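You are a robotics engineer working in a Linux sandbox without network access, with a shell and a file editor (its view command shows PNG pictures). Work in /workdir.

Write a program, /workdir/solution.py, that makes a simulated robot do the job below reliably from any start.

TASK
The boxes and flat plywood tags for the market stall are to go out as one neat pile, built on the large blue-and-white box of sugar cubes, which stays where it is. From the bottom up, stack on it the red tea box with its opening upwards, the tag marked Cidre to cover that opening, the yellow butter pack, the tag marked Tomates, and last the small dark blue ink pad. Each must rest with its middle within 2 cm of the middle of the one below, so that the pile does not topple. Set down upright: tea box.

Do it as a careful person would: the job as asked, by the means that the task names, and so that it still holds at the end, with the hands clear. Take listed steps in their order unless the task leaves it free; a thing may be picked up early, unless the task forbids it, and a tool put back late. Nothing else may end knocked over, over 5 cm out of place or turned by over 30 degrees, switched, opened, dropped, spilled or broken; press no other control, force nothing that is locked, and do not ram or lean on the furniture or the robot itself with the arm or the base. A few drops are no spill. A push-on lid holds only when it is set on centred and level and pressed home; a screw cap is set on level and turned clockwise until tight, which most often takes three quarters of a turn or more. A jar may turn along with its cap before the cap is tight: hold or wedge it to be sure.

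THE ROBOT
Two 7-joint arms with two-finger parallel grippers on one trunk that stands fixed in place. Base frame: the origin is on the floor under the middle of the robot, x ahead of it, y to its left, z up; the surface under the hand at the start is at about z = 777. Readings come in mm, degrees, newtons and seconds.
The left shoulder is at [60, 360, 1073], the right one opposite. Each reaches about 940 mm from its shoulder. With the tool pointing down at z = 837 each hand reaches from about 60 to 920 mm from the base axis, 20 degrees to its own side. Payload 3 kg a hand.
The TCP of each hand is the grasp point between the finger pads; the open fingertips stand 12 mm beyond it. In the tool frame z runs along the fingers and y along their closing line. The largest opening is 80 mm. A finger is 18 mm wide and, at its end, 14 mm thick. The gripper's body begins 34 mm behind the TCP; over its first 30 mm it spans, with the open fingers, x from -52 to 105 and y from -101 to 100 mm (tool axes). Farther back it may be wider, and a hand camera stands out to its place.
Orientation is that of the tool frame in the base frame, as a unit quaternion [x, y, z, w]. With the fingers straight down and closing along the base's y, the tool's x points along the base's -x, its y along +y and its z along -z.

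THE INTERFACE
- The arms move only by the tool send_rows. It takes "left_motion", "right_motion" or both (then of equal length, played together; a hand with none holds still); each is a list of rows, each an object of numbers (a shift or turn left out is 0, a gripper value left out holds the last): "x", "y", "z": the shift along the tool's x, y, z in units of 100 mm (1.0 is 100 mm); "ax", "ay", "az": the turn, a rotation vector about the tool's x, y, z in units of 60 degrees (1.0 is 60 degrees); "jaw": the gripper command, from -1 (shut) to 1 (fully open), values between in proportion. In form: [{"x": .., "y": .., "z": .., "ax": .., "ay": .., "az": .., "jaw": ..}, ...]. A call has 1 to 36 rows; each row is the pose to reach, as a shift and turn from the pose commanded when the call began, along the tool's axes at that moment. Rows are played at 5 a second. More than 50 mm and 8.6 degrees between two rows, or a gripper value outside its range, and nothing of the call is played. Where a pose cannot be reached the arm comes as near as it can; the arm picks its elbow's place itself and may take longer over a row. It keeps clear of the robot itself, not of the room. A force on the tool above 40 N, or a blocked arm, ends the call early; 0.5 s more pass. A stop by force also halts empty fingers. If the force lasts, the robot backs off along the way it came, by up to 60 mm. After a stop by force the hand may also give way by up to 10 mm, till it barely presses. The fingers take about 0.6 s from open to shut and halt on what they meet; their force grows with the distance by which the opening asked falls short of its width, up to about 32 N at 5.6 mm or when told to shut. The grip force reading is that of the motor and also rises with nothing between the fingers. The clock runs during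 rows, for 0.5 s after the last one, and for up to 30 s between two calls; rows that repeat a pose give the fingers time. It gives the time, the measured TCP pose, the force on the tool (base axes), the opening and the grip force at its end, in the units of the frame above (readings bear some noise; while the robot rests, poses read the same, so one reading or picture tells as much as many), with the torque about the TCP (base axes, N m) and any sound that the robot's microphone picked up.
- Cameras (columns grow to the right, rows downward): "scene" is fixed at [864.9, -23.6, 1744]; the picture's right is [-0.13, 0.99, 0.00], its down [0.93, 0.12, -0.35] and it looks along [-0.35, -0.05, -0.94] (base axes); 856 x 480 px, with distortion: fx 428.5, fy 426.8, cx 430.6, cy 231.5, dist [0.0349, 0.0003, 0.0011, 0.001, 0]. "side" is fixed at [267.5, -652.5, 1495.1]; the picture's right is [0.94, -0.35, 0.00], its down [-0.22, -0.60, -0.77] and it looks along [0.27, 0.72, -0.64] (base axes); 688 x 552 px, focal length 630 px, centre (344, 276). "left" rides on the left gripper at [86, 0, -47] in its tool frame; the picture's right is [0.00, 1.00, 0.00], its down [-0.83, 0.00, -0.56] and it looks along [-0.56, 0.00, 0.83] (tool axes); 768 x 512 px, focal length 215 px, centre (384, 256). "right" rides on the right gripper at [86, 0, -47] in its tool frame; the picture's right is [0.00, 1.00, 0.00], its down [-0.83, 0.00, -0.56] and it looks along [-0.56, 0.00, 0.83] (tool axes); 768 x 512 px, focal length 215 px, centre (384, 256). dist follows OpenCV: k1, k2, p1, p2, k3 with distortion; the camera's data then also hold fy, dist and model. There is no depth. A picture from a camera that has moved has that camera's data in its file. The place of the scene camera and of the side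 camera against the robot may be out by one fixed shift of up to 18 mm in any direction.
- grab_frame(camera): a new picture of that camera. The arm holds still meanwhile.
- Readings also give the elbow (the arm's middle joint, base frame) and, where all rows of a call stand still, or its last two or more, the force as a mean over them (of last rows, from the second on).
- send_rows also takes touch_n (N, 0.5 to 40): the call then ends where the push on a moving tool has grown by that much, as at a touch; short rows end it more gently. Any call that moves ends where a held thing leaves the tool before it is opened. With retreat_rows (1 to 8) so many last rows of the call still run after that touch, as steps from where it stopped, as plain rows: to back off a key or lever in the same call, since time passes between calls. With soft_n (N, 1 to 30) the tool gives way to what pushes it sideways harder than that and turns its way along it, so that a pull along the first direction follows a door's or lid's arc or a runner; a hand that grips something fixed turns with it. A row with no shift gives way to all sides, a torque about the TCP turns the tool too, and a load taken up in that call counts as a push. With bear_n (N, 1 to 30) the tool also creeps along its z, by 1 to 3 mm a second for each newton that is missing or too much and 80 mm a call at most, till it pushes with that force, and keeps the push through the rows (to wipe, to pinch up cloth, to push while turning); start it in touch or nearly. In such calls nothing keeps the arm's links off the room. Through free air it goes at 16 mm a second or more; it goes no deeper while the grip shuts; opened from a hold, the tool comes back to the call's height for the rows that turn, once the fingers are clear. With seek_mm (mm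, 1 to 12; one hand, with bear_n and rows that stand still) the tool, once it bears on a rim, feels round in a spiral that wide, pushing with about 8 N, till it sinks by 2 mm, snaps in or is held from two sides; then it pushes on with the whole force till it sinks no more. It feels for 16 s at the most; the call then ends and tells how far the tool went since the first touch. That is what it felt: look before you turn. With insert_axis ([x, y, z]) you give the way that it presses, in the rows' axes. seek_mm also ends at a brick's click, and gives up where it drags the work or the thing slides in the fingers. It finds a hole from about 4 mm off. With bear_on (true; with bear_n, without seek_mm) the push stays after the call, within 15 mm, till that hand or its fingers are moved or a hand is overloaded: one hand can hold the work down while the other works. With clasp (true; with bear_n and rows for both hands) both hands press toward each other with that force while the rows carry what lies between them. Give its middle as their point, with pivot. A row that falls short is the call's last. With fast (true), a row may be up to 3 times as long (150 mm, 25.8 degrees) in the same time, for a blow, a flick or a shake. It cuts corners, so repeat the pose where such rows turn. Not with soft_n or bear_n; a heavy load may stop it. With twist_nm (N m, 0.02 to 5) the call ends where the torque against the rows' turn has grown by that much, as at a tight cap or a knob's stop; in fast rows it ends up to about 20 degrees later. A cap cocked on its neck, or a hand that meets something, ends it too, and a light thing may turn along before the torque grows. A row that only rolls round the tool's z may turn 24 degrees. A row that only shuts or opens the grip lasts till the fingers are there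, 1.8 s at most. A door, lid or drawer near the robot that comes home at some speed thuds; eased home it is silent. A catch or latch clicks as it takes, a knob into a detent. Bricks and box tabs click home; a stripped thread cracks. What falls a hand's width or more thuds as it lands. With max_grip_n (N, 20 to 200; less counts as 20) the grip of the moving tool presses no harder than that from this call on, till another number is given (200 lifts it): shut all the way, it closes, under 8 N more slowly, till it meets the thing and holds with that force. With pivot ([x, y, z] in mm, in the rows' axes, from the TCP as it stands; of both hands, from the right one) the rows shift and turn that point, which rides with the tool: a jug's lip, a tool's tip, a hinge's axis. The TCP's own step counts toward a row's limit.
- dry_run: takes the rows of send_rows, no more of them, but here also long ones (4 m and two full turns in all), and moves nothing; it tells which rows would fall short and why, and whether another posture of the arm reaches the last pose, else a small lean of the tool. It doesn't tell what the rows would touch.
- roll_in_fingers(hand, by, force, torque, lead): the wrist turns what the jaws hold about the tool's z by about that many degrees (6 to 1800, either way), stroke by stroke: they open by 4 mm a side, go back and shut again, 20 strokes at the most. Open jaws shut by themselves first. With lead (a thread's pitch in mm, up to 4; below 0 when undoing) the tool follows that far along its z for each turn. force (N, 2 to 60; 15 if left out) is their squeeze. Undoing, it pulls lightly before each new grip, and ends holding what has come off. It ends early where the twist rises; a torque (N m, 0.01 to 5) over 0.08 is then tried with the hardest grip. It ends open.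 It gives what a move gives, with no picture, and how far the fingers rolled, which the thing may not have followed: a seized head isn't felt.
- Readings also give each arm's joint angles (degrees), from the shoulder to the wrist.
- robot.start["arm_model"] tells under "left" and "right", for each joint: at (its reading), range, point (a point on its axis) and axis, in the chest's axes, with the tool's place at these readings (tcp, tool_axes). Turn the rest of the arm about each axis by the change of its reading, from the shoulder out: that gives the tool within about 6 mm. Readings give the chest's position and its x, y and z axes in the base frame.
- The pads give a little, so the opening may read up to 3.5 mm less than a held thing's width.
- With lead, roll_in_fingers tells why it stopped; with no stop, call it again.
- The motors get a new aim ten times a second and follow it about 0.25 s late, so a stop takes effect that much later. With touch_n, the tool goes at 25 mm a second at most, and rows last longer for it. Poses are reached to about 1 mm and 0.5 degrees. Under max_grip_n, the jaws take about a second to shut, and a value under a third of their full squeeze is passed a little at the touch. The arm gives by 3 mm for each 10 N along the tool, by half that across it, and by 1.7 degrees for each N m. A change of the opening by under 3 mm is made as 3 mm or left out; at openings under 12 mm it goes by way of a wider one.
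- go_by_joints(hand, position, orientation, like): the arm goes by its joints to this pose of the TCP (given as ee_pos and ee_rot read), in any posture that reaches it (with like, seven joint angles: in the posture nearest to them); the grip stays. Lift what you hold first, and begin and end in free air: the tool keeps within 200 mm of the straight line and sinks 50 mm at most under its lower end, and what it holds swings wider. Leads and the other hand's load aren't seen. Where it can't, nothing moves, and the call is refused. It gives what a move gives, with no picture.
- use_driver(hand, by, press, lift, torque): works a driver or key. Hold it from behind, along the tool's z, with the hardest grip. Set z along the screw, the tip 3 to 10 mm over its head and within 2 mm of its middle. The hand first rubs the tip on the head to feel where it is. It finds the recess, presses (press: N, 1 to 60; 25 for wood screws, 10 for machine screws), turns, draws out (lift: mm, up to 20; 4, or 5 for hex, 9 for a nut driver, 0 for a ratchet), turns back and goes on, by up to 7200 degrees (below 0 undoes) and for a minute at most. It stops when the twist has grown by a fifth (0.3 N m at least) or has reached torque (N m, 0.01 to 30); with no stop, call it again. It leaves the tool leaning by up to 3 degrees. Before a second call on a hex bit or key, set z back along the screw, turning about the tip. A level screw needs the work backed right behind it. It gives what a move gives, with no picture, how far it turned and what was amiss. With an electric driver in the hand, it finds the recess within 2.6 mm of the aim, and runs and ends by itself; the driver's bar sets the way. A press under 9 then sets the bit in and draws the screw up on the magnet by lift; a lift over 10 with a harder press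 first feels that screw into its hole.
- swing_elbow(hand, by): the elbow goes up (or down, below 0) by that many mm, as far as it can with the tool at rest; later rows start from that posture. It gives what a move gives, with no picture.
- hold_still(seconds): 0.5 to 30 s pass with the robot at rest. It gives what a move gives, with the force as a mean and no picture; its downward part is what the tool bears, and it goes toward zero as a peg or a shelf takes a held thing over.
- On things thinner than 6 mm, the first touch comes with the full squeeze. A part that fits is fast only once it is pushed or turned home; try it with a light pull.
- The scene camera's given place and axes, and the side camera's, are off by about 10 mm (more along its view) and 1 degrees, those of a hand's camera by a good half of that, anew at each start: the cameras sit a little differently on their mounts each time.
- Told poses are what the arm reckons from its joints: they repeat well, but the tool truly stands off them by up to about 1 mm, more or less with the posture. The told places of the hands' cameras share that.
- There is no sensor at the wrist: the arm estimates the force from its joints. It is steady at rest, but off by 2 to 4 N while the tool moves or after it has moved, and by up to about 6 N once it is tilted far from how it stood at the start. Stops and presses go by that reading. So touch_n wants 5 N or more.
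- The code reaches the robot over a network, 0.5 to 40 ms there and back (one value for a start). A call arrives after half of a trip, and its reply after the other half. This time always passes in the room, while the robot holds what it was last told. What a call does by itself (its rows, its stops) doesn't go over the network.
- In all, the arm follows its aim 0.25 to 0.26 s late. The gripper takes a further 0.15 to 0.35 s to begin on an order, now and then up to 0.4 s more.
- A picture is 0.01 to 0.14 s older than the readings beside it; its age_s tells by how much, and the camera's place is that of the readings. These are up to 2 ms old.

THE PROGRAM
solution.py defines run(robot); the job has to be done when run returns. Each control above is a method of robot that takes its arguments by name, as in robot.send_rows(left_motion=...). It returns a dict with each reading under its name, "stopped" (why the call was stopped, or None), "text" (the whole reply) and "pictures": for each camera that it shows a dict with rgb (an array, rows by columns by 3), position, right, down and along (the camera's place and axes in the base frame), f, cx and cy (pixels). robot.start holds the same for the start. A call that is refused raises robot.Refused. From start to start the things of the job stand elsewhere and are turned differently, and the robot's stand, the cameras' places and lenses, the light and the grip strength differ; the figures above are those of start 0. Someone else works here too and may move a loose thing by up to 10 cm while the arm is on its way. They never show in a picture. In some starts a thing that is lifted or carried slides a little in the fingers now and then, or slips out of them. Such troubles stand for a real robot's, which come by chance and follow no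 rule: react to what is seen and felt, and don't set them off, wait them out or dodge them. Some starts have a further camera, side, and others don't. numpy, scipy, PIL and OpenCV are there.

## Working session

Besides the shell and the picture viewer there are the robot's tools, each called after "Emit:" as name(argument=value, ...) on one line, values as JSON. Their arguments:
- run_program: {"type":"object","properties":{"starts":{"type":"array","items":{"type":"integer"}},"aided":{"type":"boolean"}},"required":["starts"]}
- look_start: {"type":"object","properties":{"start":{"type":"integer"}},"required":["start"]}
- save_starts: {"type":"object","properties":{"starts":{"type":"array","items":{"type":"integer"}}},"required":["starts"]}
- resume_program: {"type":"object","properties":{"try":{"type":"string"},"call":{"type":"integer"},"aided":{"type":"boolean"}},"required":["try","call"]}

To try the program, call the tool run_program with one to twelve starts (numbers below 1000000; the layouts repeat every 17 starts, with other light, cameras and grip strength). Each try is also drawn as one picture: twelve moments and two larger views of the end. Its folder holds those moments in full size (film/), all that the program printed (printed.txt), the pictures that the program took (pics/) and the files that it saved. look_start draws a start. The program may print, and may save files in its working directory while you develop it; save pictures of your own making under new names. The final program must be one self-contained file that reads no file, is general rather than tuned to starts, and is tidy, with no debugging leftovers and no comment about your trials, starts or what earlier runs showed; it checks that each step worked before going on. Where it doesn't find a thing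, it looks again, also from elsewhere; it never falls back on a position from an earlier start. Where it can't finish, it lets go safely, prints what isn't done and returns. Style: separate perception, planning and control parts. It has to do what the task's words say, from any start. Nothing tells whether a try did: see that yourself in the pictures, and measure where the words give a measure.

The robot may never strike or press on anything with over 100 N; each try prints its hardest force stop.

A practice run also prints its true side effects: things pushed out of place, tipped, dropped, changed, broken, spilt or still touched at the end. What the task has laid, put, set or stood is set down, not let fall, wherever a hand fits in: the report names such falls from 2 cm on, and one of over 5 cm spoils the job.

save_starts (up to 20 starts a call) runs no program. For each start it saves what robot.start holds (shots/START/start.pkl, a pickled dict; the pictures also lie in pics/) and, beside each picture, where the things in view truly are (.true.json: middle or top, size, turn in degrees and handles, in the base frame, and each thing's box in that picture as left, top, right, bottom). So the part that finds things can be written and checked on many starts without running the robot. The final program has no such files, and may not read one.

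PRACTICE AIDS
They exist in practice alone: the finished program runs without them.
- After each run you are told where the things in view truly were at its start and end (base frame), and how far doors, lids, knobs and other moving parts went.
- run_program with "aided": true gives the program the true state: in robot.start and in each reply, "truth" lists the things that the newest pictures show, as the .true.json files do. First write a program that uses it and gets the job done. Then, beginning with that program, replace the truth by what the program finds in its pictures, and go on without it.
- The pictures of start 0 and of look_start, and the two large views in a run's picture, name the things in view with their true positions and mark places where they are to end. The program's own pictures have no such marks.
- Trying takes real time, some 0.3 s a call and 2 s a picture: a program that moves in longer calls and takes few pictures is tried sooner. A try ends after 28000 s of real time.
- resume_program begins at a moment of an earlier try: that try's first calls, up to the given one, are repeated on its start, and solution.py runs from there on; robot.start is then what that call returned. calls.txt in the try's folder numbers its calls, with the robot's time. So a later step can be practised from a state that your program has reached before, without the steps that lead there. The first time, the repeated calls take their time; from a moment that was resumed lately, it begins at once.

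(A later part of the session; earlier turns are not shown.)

View /workdir/viz/scene_0.png

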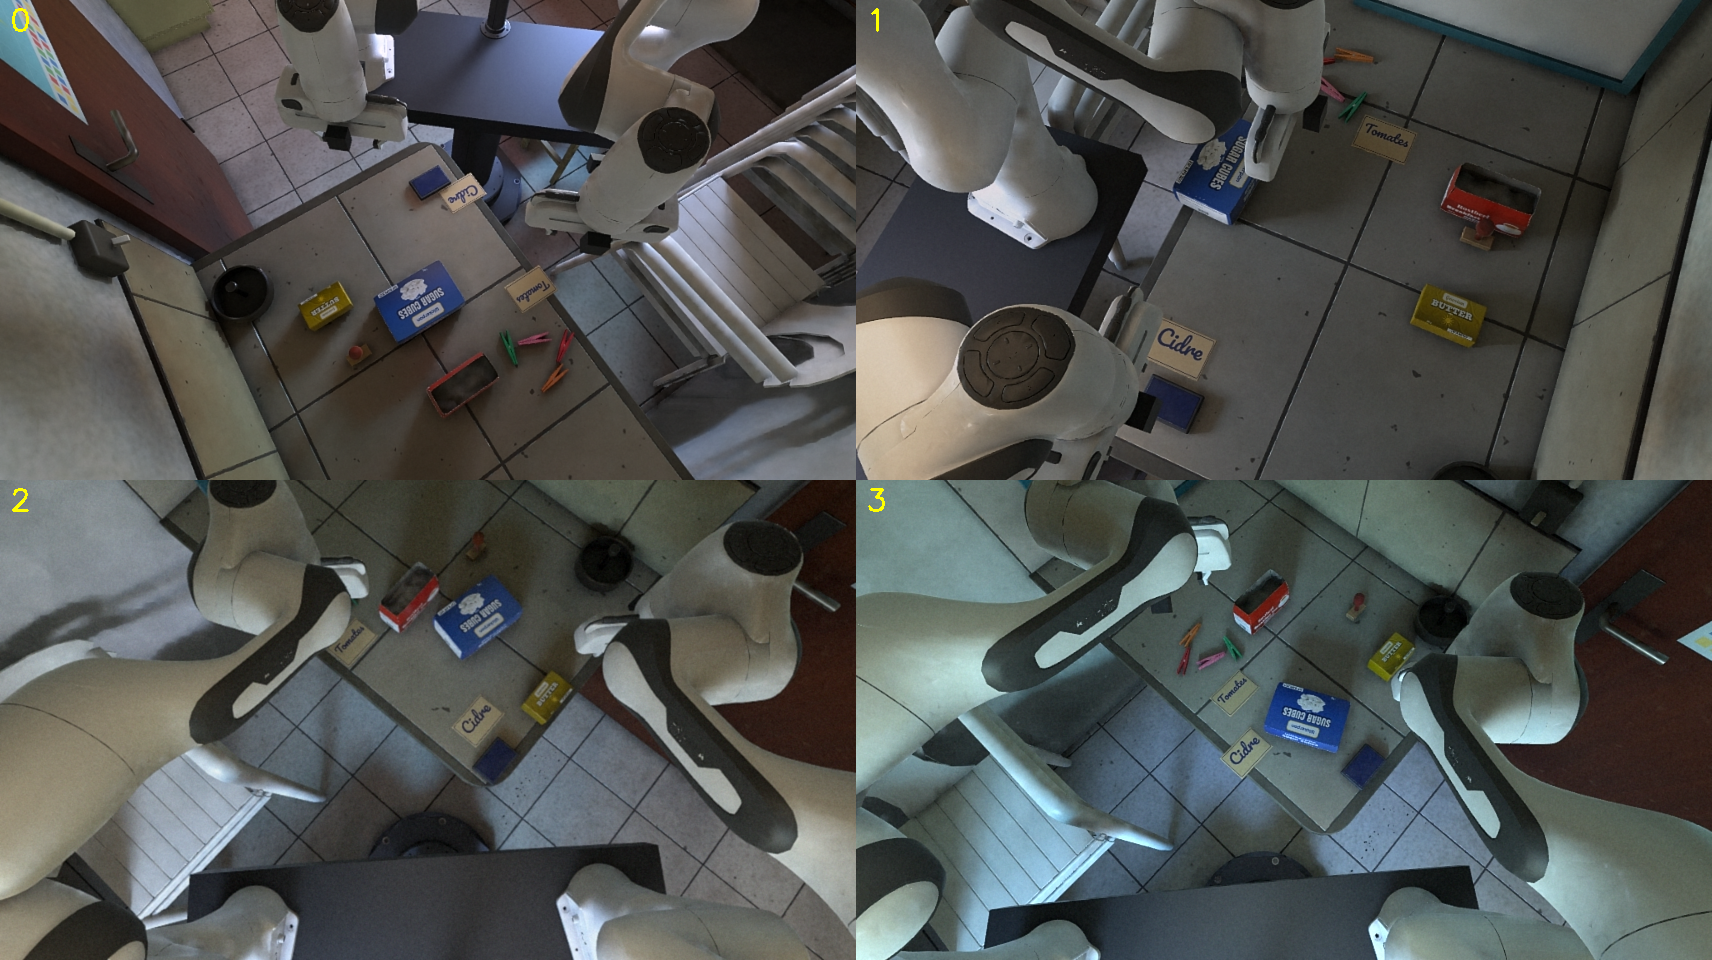

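View /workdir/viz/scene_4.png

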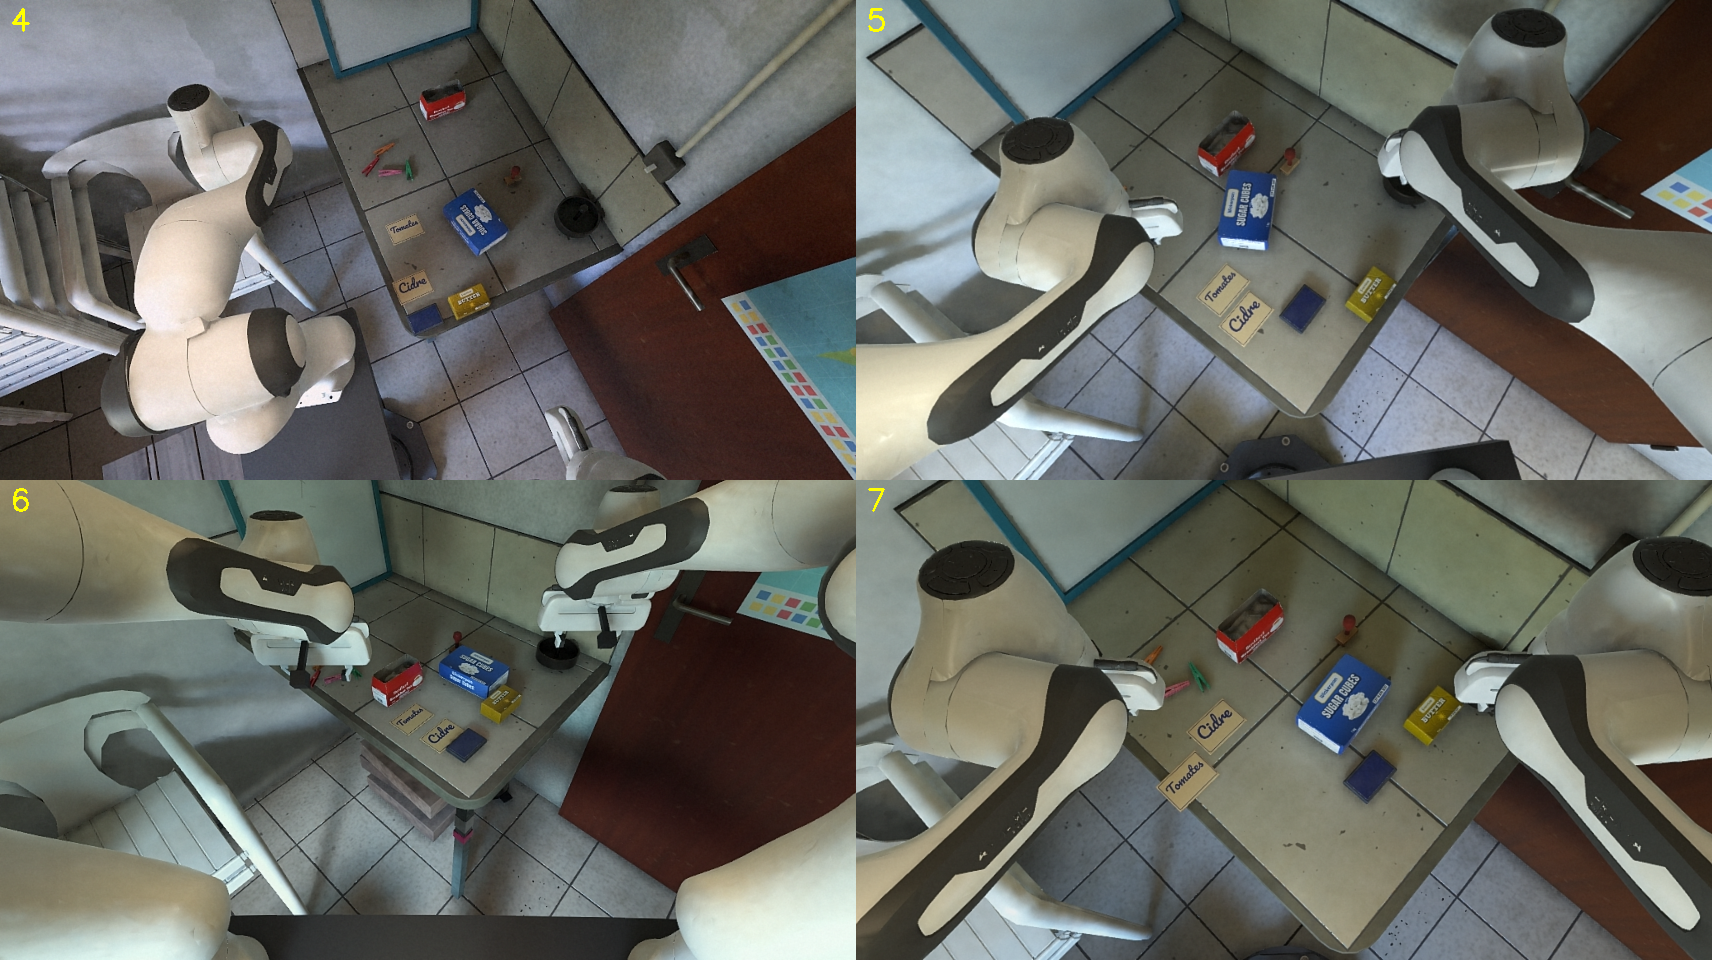

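View /workdir/viz/scene_8.png

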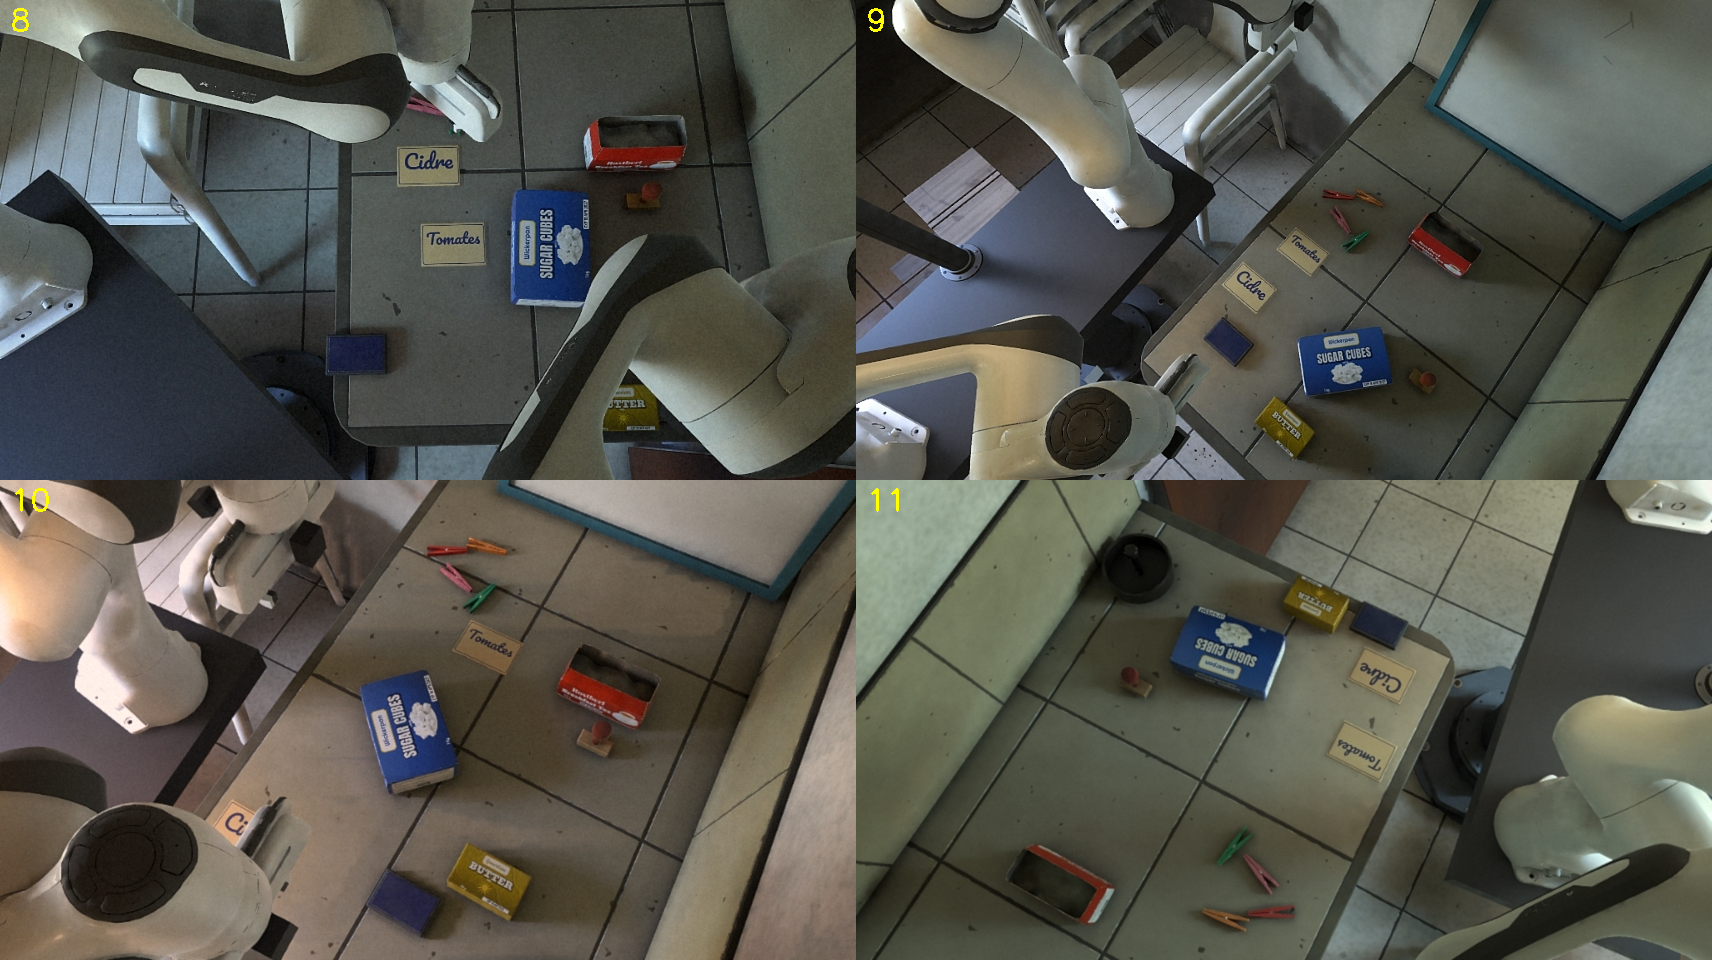

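View /workdir/viz/scene_12.png

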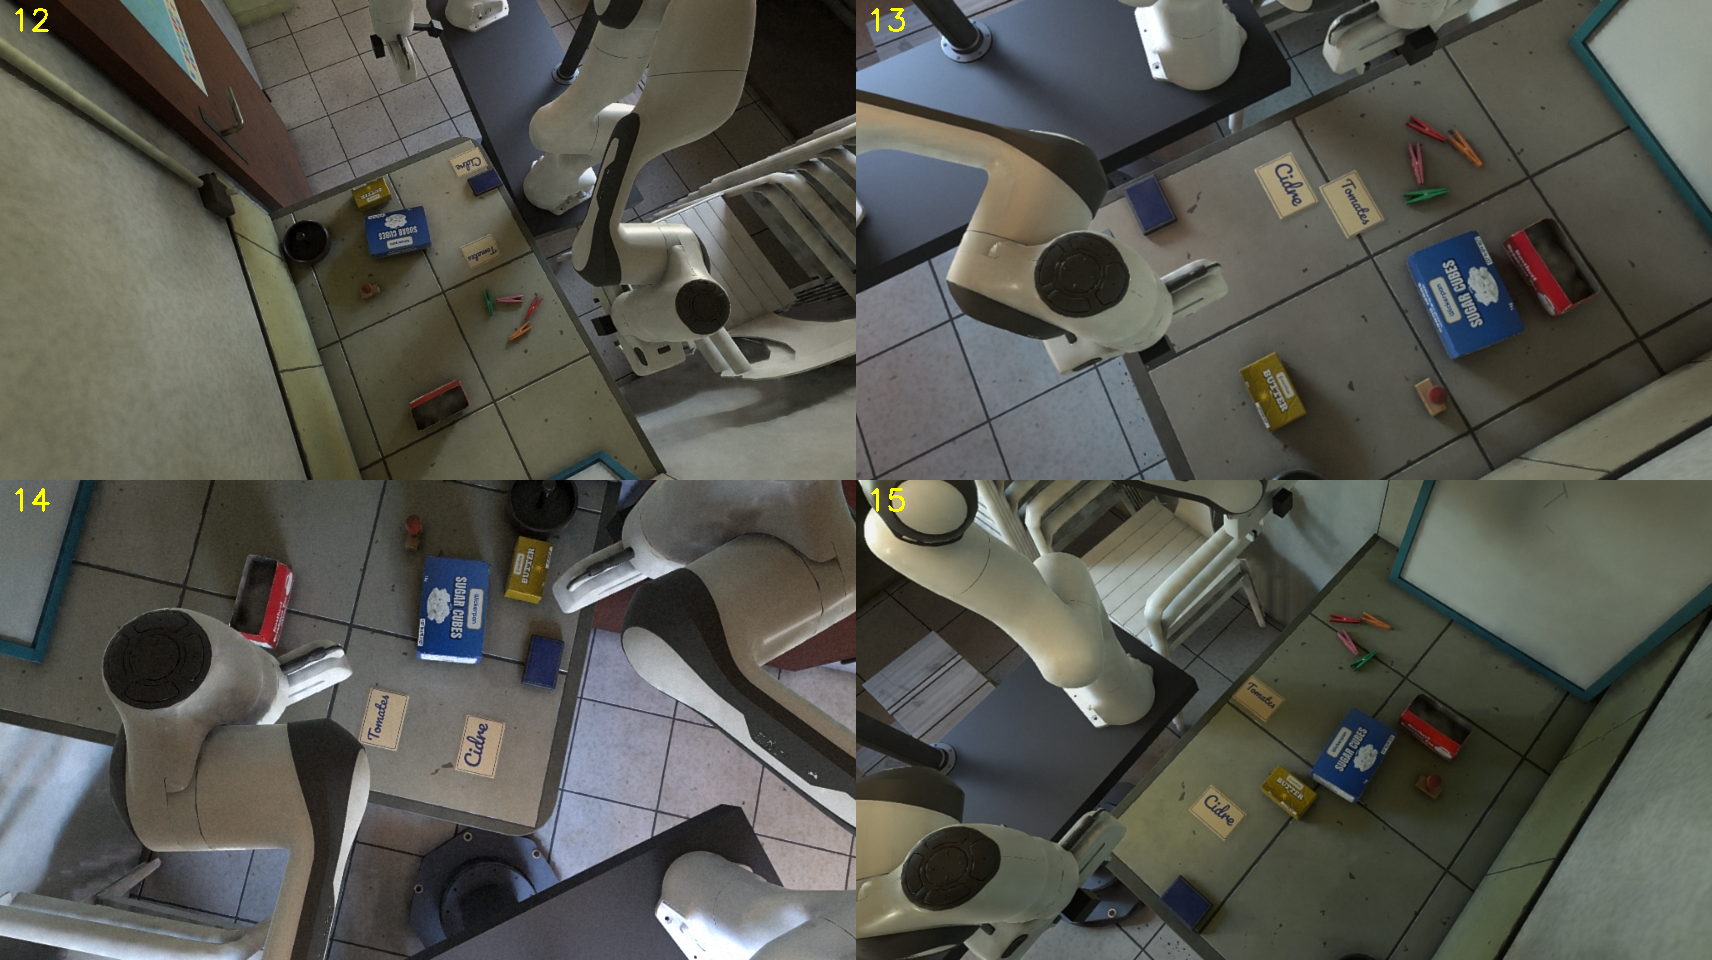

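View /workdir/viz/scene_16.png

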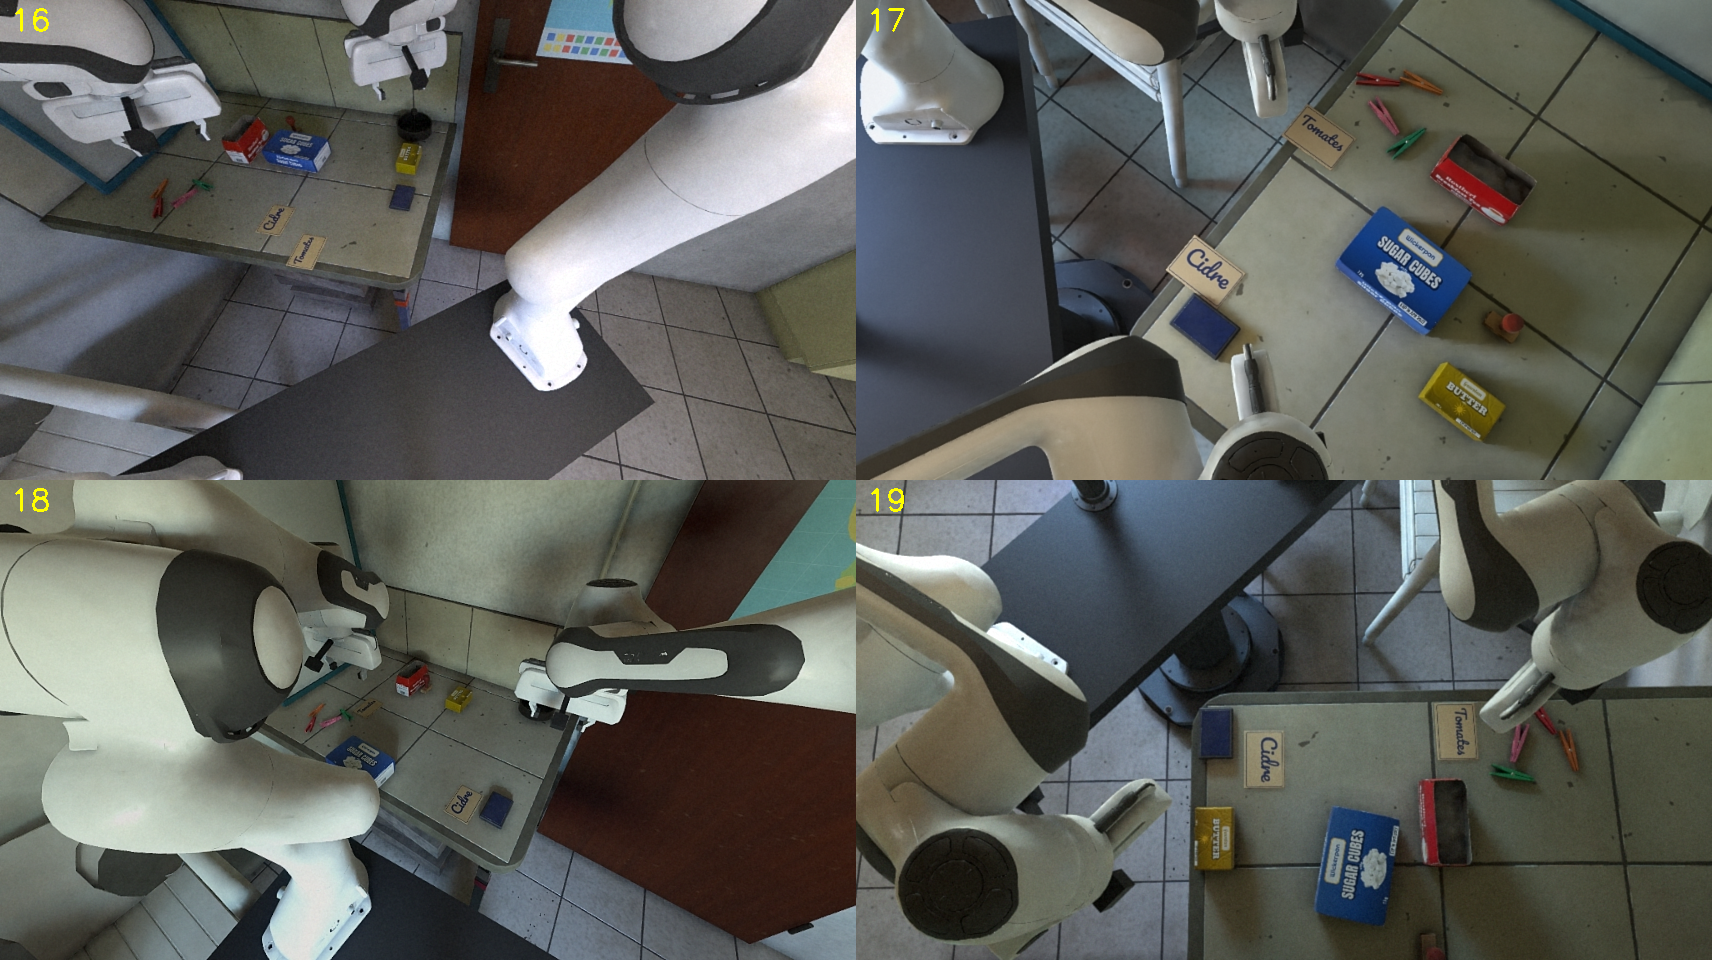

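```bash
cd /workdir; python3 - <<'E'
import cv2,numpy as np
ims=[]
for s,c in [(1,'left'),(5,'right'),(6,'left'),(13,'left')]:
    im=cv2.imread(f'/workdir/shots/{s}/pics/000_{c}.png'); cv2.putText(im,f'{s}{c}',(10,30),0,1,(0,255,255),2); ims.append(im)
cv2.imwrite('/workdir/viz/hand.png',np.vstack([np.hstack(ims[:2]),np.hstack(ims[2:])]))
E
for s in 1 4 6 11; do python3 -c "
import pickle
d=pickle.load(open('shots/$s/start.pkl','rb'));print(d['text']); print({k:v for k,v in d['pictures']['scene'].items() if k!='rgb'},d['pictures']['side']['position'])"; done
```

```text
time_s: 0.0
left_ee_pos: [448.8, 469.6, 1030.1]
left_ee_rot: [-0.001, 1.0, 0.0, 0.0]
left_wrist_force: [0.0, 0.0, 0.0]
left_ft_torque: [0.0, 0.0, 0.0]
left_grip_width: 80.0
left_grip_force: 0.1
left_joint angles: [-16.7, -22.1, 1.0, 148.3, 0.5, 53.8, -16.0]
left_elbow: [19.2, 345.9, 1397.0]
right_ee_pos: [405.6, 64.0, 1093.9]
right_ee_rot: [0.0, 1.0, 0.0, 0.0]
right_wrist_force: [0.0, 0.0, 0.0]
right_ft_torque: [0.0, 0.0, 0.0]
right_grip_width: 80.0
right_grip_force: 0.0
right_joint angles: [46.0, -1.1, 4.8, 116.4, 0.1, 64.7, 50.7]
right_elbow: [108.0, -300.1, 1391.1]
chest position: [-0.1, -0.0, 1072.9]
chest axes: [[1.0, 0.0005, 0.0], [-0.0005, 1.0, 0.0], [0.0, 0.0, 1.0]]
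{'position': array([ 606.7,   57.9, 1800.1]), 'right': array([0.9423, 0.3347, 0.    ]), 'down': array([ 0.31  , -0.8729, -0.3767]), 'along': array([-0.1261,  0.355 , -0.9263]), 'f': 659.5, 'cx': 430.6, 'cy': 231.5, 'fy': 656.8, 'dist': array([0.0349, 0.0003, 0.0011, 0.001 , 0.    ]), 'model': 'radial', 'age_s': 0.054} [-146.4  860.8 1881.8]
time_s: 0.0
left_ee_pos: [68.9, 779.9, 1071.5]
left_ee_rot: [0.0, 1.0, 0.0, 0.0]
left_wrist_force: [0.0, 0.0, 0.0]
left_ft_torque: [0.0, 0.0, 0.0]
left_grip_width: 80.1
left_grip_force: 0.0
left_joint angles: [-88.5, -22.1, -0.3, 141.8, -0.1, 60.4, -88.7]
left_elbow: [58.1, 317.2, 1397.0]
right_ee_pos: [484.6, 12.8, 1122.5]
right_ee_rot: [0.0, 1.0, 0.0, 0.0]
right_wrist_force: [0.0, 0.0, 0.0]
right_ft_torque: [0.0, 0.0, 0.0]
right_grip_width: 80.1
right_grip_force: 0.0
right_joint angles: [36.4, 1.1, 4.9, 109.4, -0.1, 69.4, 41.3]
right_elbow: [126.9, -302.0, 1387.0]
chest position: [0.1, 0.0, 1073.0]
chest axes: [[1.0, 0.0, 0.0], [0.0, 1.0, 0.0], [0.0, 0.0, 1.0]]
{'position': array([ 283.4,  207.2, 1941.9]), 'right': array([ 0.9397, -0.342 ,  0.    ]), 'down': array([-0.3171, -0.8713, -0.3745]), 'along': array([ 0.1281,  0.352 , -0.9272]), 'f': 417.5, 'cx': 430.6, 'cy': 231.5, 'fy': 415.8, 'dist': array([0.0349, 0.0003, 0.0011, 0.001 , 0.    ]), 'model': 'radial', 'age_s': 0.062} [ 752.1 -199.5 1623.2]
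time_s: 0.0
left_ee_pos: [490.2, 233.2, 1035.9]
left_ee_rot: [0.001, 1.0, 0.0, 0.0]
left_wrist_force: [0.0, 0.0, 0.0]
left_ft_torque: [0.0, 0.0, 0.0]
left_grip_width: 80.0
left_grip_force: 0.1
left_joint angles: [7.8, -14.7, 8.4, 140.2, 2.6, 54.4, 14.4]
left_elbow: [57.0, 348.0, 1399.0]
right_ee_pos: [602.9, -289.8, 1030.6]
right_ee_rot: [0.0, 1.0, 0.0, 0.0]
right_wrist_force: [0.0, 0.0, 0.0]
right_ft_torque: [0.0, 0.0, 0.0]
right_grip_width: 80.0
right_grip_force: 0.0
right_joint angles: [5.6, 2.4, 1.8, 121.8, -0.1, 55.8, 7.4]
right_elbow: [155.0, -348.1, 1384.9]
chest position: [0.0, -0.1, 1073.0]
chest axes: [[1.0, -0.0004, 0.0], [0.0004, 1.0, 0.0], [0.0, 0.0, 1.0]]
head pan, tilt: [0.3, 44.0]
{'position': array([-5.8100e+01,  6.0000e-01,  1.4955e+03]), 'right': array([ 0.005, -1.   ,  0.   ]), 'down': array([-0.6946, -0.0034, -0.7194]), 'along': array([ 0.7194,  0.0036, -0.6946]), 'f': 390.1, 'cx': 430.6, 'cy': 231.5, 'fy': 388.5, 'dist': array([0.0349, 0.0003, 0.0011, 0.001 , 0.    ]), 'model': 'radial', 'age_s': 0.019} [ 972.8  418.  1417.8]
time_s: 0.0
left_ee_pos: [192.8, 759.2, 1029.9]
left_ee_rot: [-0.003, 1.0, 0.002, 0.0]
left_wrist_force: [0.0, 0.0, 0.0]
left_ft_torque: [0.0, 0.0, 0.0]
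left_grip_width: 79.9
left_grip_force: 0.0
left_joint angles: [-51.2, -20.3, -19.9, 145.5, -8.5, 53.9, -64.6]
left_elbow: [15.1, 349.0, 1395.8]
right_ee_pos: [561.7, 33.3, 1111.2]
right_ee_rot: [0.0, 1.0, 0.0, 0.0]
right_wrist_force: [0.0, 0.0, 0.0]
right_ft_torque: [0.0, 0.0, 0.0]
right_grip_width: 79.9
right_grip_force: 0.1
right_joint angles: [33.8, 14.5, 4.9, 93.5, -1.3, 72.1, 38.9]
right_elbow: [188.1, -265.9, 1357.9]
chest position: [-0.1, 0.1, 1072.9]
chest axes: [[1.0, 0.0, 0.0], [0.0, 1.0, 0.0], [0.0, 0.0, 1.0]]
{'position': array([ 408.2,  639.4, 1844.7]), 'right': array([-0.925 , -0.3799,  0.    ]), 'down': array([-0.3632,  0.8845, -0.2928]), 'along': array([ 0.1112, -0.2709, -0.9562]), 'f': 659.5, 'cx': 430.6, 'cy': 231.5, 'fy': 656.8, 'dist': array([0.0349, 0.0003, 0.0011, 0.001 , 0.    ]), 'model': 'radial', 'age_s': 0.078} [ 522.  -691.4 1643.7]
```

View /workdir/viz/hand.png

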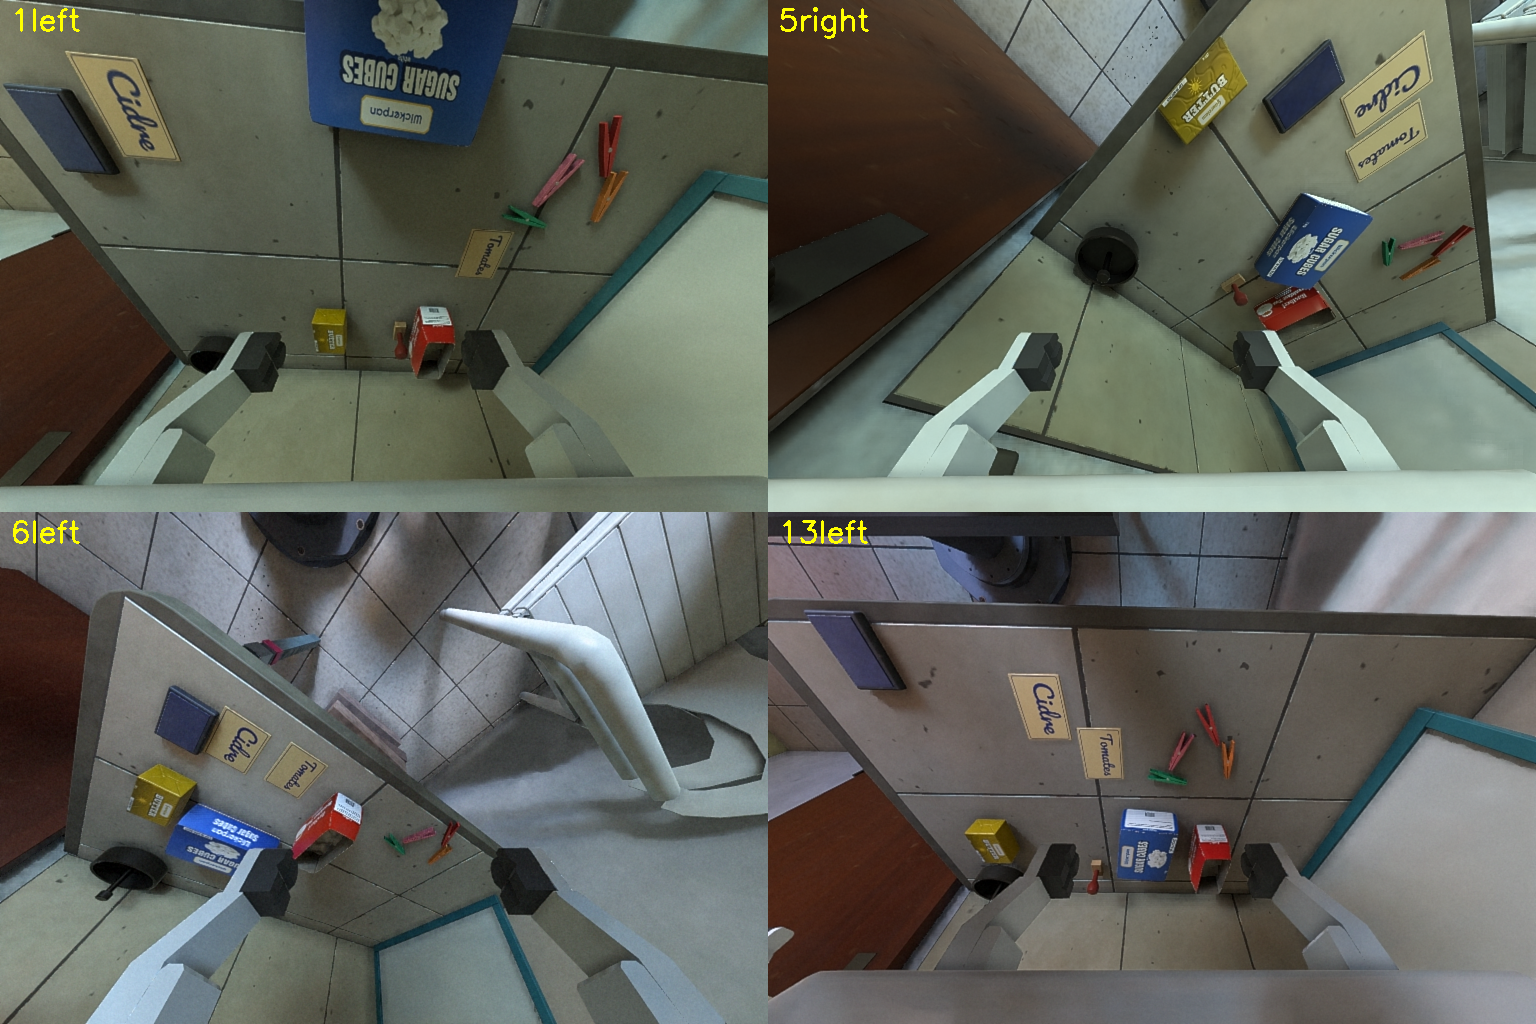

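```bash
cd /workdir; cat > solution.py <<'E'
import numpy as np, time, json
from scipy.spatial.transform import Rotation as Rot

def tool_R(yaw, tilt=0):
    return (Rot.from_euler('z',yaw,degrees=True)*Rot.from_euler('y',180-tilt,degrees=True)).as_matrix()

class Arm:
    def __init__(s, robot, side):
        s.r=robot; s.side=side; s.take(robot.start); s.cp=s.p.copy(); s.cR=s.R.copy()
    def take(s,o):
        s.o=o; s.p=np.array(o[s.side+'_ee_pos']); s.R=Rot.from_quat(o[s.side+'_ee_rot']).as_matrix()
    def row(s,p,R,jaw=None):
        d=s.cR.T@(np.array(p)-s.cp)/100; a=Rot.from_matrix(s.cR.T@R).as_rotvec(degrees=True)/60
        r=dict(zip(['x','y','z','ax','ay','az'],map(float,[*d,*a])))
        if jaw is not None: r['jaw']=jaw
        return r
    def go(s,p,R=None,jaw=None,step=40,hold=0,**kw):
        R=s.cR if R is None else R
        p=np.array(p,float)
        rv=Rot.from_matrix(s.cR.T@R).as_rotvec()
        n=int(max(1,np.ceil(np.linalg.norm(p-s.cp)/step),np.ceil(np.degrees(np.linalg.norm(rv))/8)))
        rows=[s.row(s.cp+(p-s.cp)*k/n,s.cR@Rot.from_rotvec(rv*k/n).as_matrix(),jaw) for k in range(1,n+1)]
        rows+=[rows[-1]]*hold
        t=time.time()
        o=s.r.send_rows(**{s.side+'_motion':rows},**kw)
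        s.take(o)
        if o['stopped']: s.cp=s.p.copy(); s.cR=R
        else: s.cp=p; s.cR=R
        print('go',p.round(1),'->',s.p,'rot err',Rot.from_matrix(R.T@s.R).as_rotvec(degrees=True).round(2),'F',o[s.side+'_wrist_force'],'w',o[s.side+'_grip_width'],o[s.side+'_grip_force'],o['stopped'],'t',o['time_s'],'real %.1f'%(time.time()-t),list(o['pictures']),o[s.side+'_joint angles'])
        return o
def show(o):
    for t in o.get('truth',[]) if not isinstance(o.get('truth'),dict) else o['truth']['things']:
        if 'size' in t and 'peg' not in t['name']: print('    ',t['name'],t['centre'],t['yaw'],t['tilt'],t['foot_top_z'])
def run(robot):
    print([a for a in dir(robot) if not a.startswith('_')])
    print(robot.start.get('truth'))
    L=Arm(robot,'left')
    o=robot.dry_run(left_motion=[L.row([855,28,900],tool_R(-49)),L.row([855,28,840],tool_R(-49)),L.row([955,28,840],tool_R(-49))])
    print({k:v for k,v in o.items() if k!='truth'})
    o=robot.dry_run(left_motion=[L.row([655,28,900],tool_R(-49))])
    print({k:v for k,v in o.items() if k!='truth'})
    o=L.go([629,158,860],tool_R(-49)); print(o['text']); print(o.keys())
    t=time.time(); o=robot.grab_frame(camera='left'); print(time.time()-t,o['text'],o.keys())
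    L.go([629,158,800]); robot.grab_frame(camera='left')
    o=L.go([629,158,783],step=1.5,touch_n=6); print(o['text'])
    L.go(L.cp,hold=2)
    L.go(L.cp+[0,0,1],hold=2)
    L.go(L.cp+[0,0,0.5],hold=2)
    robot.grab_frame(camera='left')
    o=L.go(L.cp,jaw=-1,hold=3,max_grip_n=20); print(o['text'])
    show(robot.grab_frame(camera='left'))
    L.go(L.cp+[0,0,30],step=10)
    show(robot.grab_frame(camera='left'))
    robot.grab_frame(camera='side')
    L.go([629,158,900],step=30)
    L.go([850,30,900],step=30)
    show(robot.grab_frame(camera='left'))
    L.go([855,28,878],step=30)
    show(robot.grab_frame(camera='left'))
    L.go([855,28,860],step=1.5,touch_n=6)
    show(robot.grab_frame(camera='left'))
    L.go(L.cp+[0,0,1],hold=2)
    L.go(L.cp,jaw=1,hold=3)
    L.go(L.cp+[0,0,60],step=20)
    show(robot.grab_frame(camera='left'))
    robot.grab_frame(camera='side')
E
```

```text
(no output)
```

Emit:
run_program(starts=[0], aided=true)

```text
start 0: the program ran to its end; ended at 24 s after 28 calls; force stops 0; side effects: none; picture: runs/002_start0/film.png
truly, at the start (base frame, mm): tea box middle [855.0, 28.0, 816.0], turned -49.0 degrees; sugar box middle [702.0, -85.0, 804.0], turned -50.0 degrees; plywood crate tag middle [413.0, -27.0, 778.0], turned -49.0 degrees; butter pack middle [741.0, -286.0, 797.0], turned -49.0 degrees; plywood crate tag middle [629.0, 158.0, 778.0], turned -49.0 degrees; ink pad middle [399.0, -109.0, 784.0], turned -49.0 degrees; clothes peg jaw middle [737.0, 171.0, 782.0], turned to -0.0 degrees (shut 0.0, open 17.0); clothes peg middle [746.0, 173.0, 782.0], turned -69.0 degrees; clothes peg jaw middle [742.0, 232.0, 782.0], turned to -0.0 degrees (shut 0.0, open 17.0); clothes peg middle [746.0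, 240.0, 782.0], turned -19.0 degrees; clothes peg middle [763.0, 125.0, 782.0], turned 26.0 degrees; clothes peg jaw middle [767.0, 117.0, 782.0], turned to -0.0 degrees (shut 0.0, open 17.0); clothes peg jaw middle [811.0, 214.0, 782.0], turned to -0.0 degrees (shut 0.0, open 17.0); clothes peg middle [817.0, 221.0, 782.0], turned -39.0 degrees; sink light switch middle [738.0, -528.0, 1118.0], turned to -0.0 degrees (shut 0.0, open 50.0); date stamp middle [831.0, -195.0, 813.0], turned -49.0 degrees
truly, at the end (base frame, mm): tea box middle [855.0, 28.0, 816.0], turned -49.0 degrees; sugar box middle [702.0, -85.0, 804.0], turned -50.0 degrees; plywood crate tag middle [413.0, -27.0, 778.0], turned -49.0 degrees; butter pack middle [741.0, -286.0, 797.0], turned -49.0 degrees; plywood crate tag middle [806.0, 54.0, 858.0], turned -49.0 degrees; ink pad middle [399.0, -109.0, 784.0], turned -49.0 degrees; clothes peg jaw middle [767.0, 117.0, 782.0], turned to -0.0 degrees (shut 0.0, open 17.0); clothes peg middle [763.0, 125.0, 782.0], turned 26.0 degrees; clothes peg middle [746.0, 173.0, 782.0], turned -69.0 degrees; clothes peg jaw middle [737.0, 171.0, 782.0], turned to -0.0 degrees (shut 0.0, open 17.0); clothes peg jaw middle [811.0, 214.0, 782.0], turned to -0.0 degrees (shut 0.0, open 17.0); clothes peg middle [817.0, 221.0, 782.0], turned -39.0 degrees; clothes peg jaw middle [742.0, 232.0, 782.0], turned to -0.0 degrees (shut 0.0, open 17.0); clothes peg middle [746.0, 240.0, 782.0], turned -19.0 degrees; date stamp middle [831.0, -195.0, 813.0], turned -49.0 degrees; sink light switch middle [738.0, -528.0, 1118.0], turned to -0.0 degrees (shut 0.0, open 50.0)
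truly, parts that move: clothes peg jaw turns from 0 (shut) to 17 (open) degrees: -0 at the start, -0 to -0 on the way, -0 at the end; clothes peg jaw turns from 0 (shut) to 17 (open) degrees: -0 at the start, -0 to -0 on the way, -0 at the end; clothes peg jaw turns from 0 (shut) to 17 (open) degrees: -0 at the start, -0 to -0 on the way, -0 at the end; clothes peg jaw turns from 0 (shut) to 17 (open) degrees: -0 at the start, -0 to -0 on the way, -0 at the end; sink light switch turns from 0 (shut) to 50 (open) degrees: -0 at the start, -0 to -0 on the way, -0 at the end
04.0] -50.0 0 [777.0, 831.0]
     plywood crate tag [413.0, -27.0, 778.0] -49.0 0 [777.0, 780.0]
     butter pack [741.0, -286.0, 797.0] -49.0 0 [777.0, 817.0]
     plywood crate tag [806.0, 54.0, 887.0] -49.0 0 [885.0, 888.0]
     ink pad [399.0, -109.0, 784.0] -49.0 0 [777.0, 791.0]
     date stamp [831.0, -195.0, 813.0] -49.0 0 [777.0, 849.0]
go [855.  28. 878.] -> [807.   53.9 889.5] rot err [ 0.06 -0.15  0.03] F [-0.8, -1.8, 0.0] w 69.2 17.2 None t 16.6 real 1.3 [] [20.4, 74.7, 7.3, 24.7, -7.0, 80.6, -25.6]
     tea box [855.0, 28.0, 816.0] -49.0 0 [777.0, 855.0]
     sugar box [702.0, -85.0, 804.0] -50.0 0 [777.0, 831.0]
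     plywood crate tag [413.0, -27.0, 778.0] -49.0 0 [777.0, 780.0]
     butter pack [741.0, -286.0, 797.0] -49.0 0 [777.0, 817.0]
     plywood crate tag [807.0, 53.0, 877.0] -49.0 0 [875.0, 878.0]
     ink pad [399.0, -109.0, 784.0] -49.0 0 [777.0, 791.0]
     date stamp [831.0, -195.0, 813.0] -49.0 0 [777.0, 849.0]
go [855.  28. 860.] -> [806.6  53.9 871.3] rot err [ 0.01 -0.26  0.03] F [0.0, -0.2, 2.8] w 69.2 17.5 None t 19.6 real 5.2 [] [20.1, 71.8, 6.3, 32.7, -6.0, 75.4, -25.4]
     tea box [855.0, 28.0, 816.0] -49.0 0 [777.0, 855.0]
     sugar box [702.0, -85.0, 804.0] -50.0 0 [777.0, 831.0]
     plywood crate tag [413.0, -27.0, 778.0] -49.0 0 [777.0, 780.0]
     butter pack [741.0, -286.0, 797.0] -49.0 0 [777.0, 817.0]
     plywood crate tag [807.0, 53.0, 859.0] -49.0 1 [857.0, 861.0]
     ink pad [399.0, -109.0, 784.0] -49.0 0 [777.0, 791.0]
     date stamp [831.0, -195.0, 813.0] -49.0 0 [777.0, 849.0]
go [855.  28. 861.] -> [806.5  53.9 871.1] rot err [ 0.06 -0.15  0.03] F [0.4, -0.4, 0.6] w 69.2 17.4 None t 20.7 real 2.4 [] [20.1, 71.8, 6.3, 32.8, -6.0, 75.4, -25.4]
go [855.  28. 861.] -> [806.1  54.4 871.3] rot err [ 0.06 -0.15  0.03] F [0.4, -0.2, 1.0] w 80.1 0.1 None t 22.5 real 2.5 [] [20.0, 71.0, 6.3, 34.2, -6.0, 74.8, -25.4]
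go [855.  28. 921.] -> [804.9  54.9 931.9] rot err [-0.04 -0.36  0.03] F [1.4, -2.2, 1.6] w 80.1 0.0 None t 23.7 real 1.7 [] [21.4, 72.7, 3.5, 22.2, -3.2, 84.9, -26.3]
     tea box [855.0, 28.0, 816.0] -49.0 0 [777.0, 855.0]
     sugar box [702.0, -85.0, 804.0] -50.0 0 [777.0, 831.0]
     plywood crate tag [413.0, -27.0, 778.0] -49.0 0 [777.0, 780.0]
     butter pack [741.0, -286.0, 797.0] -49.0 0 [777.0, 817.0]
     plywood crate tag [806.0, 54.0, 858.0] -49.0 3 [855.0, 862.0]
     ink pad [399.0, -109.0, 784.0] -49.0 0 [777.0, 791.0]
     date stamp [831.0, -195.0, 813.0] -49.0 0 [777.0, 849.0]
```

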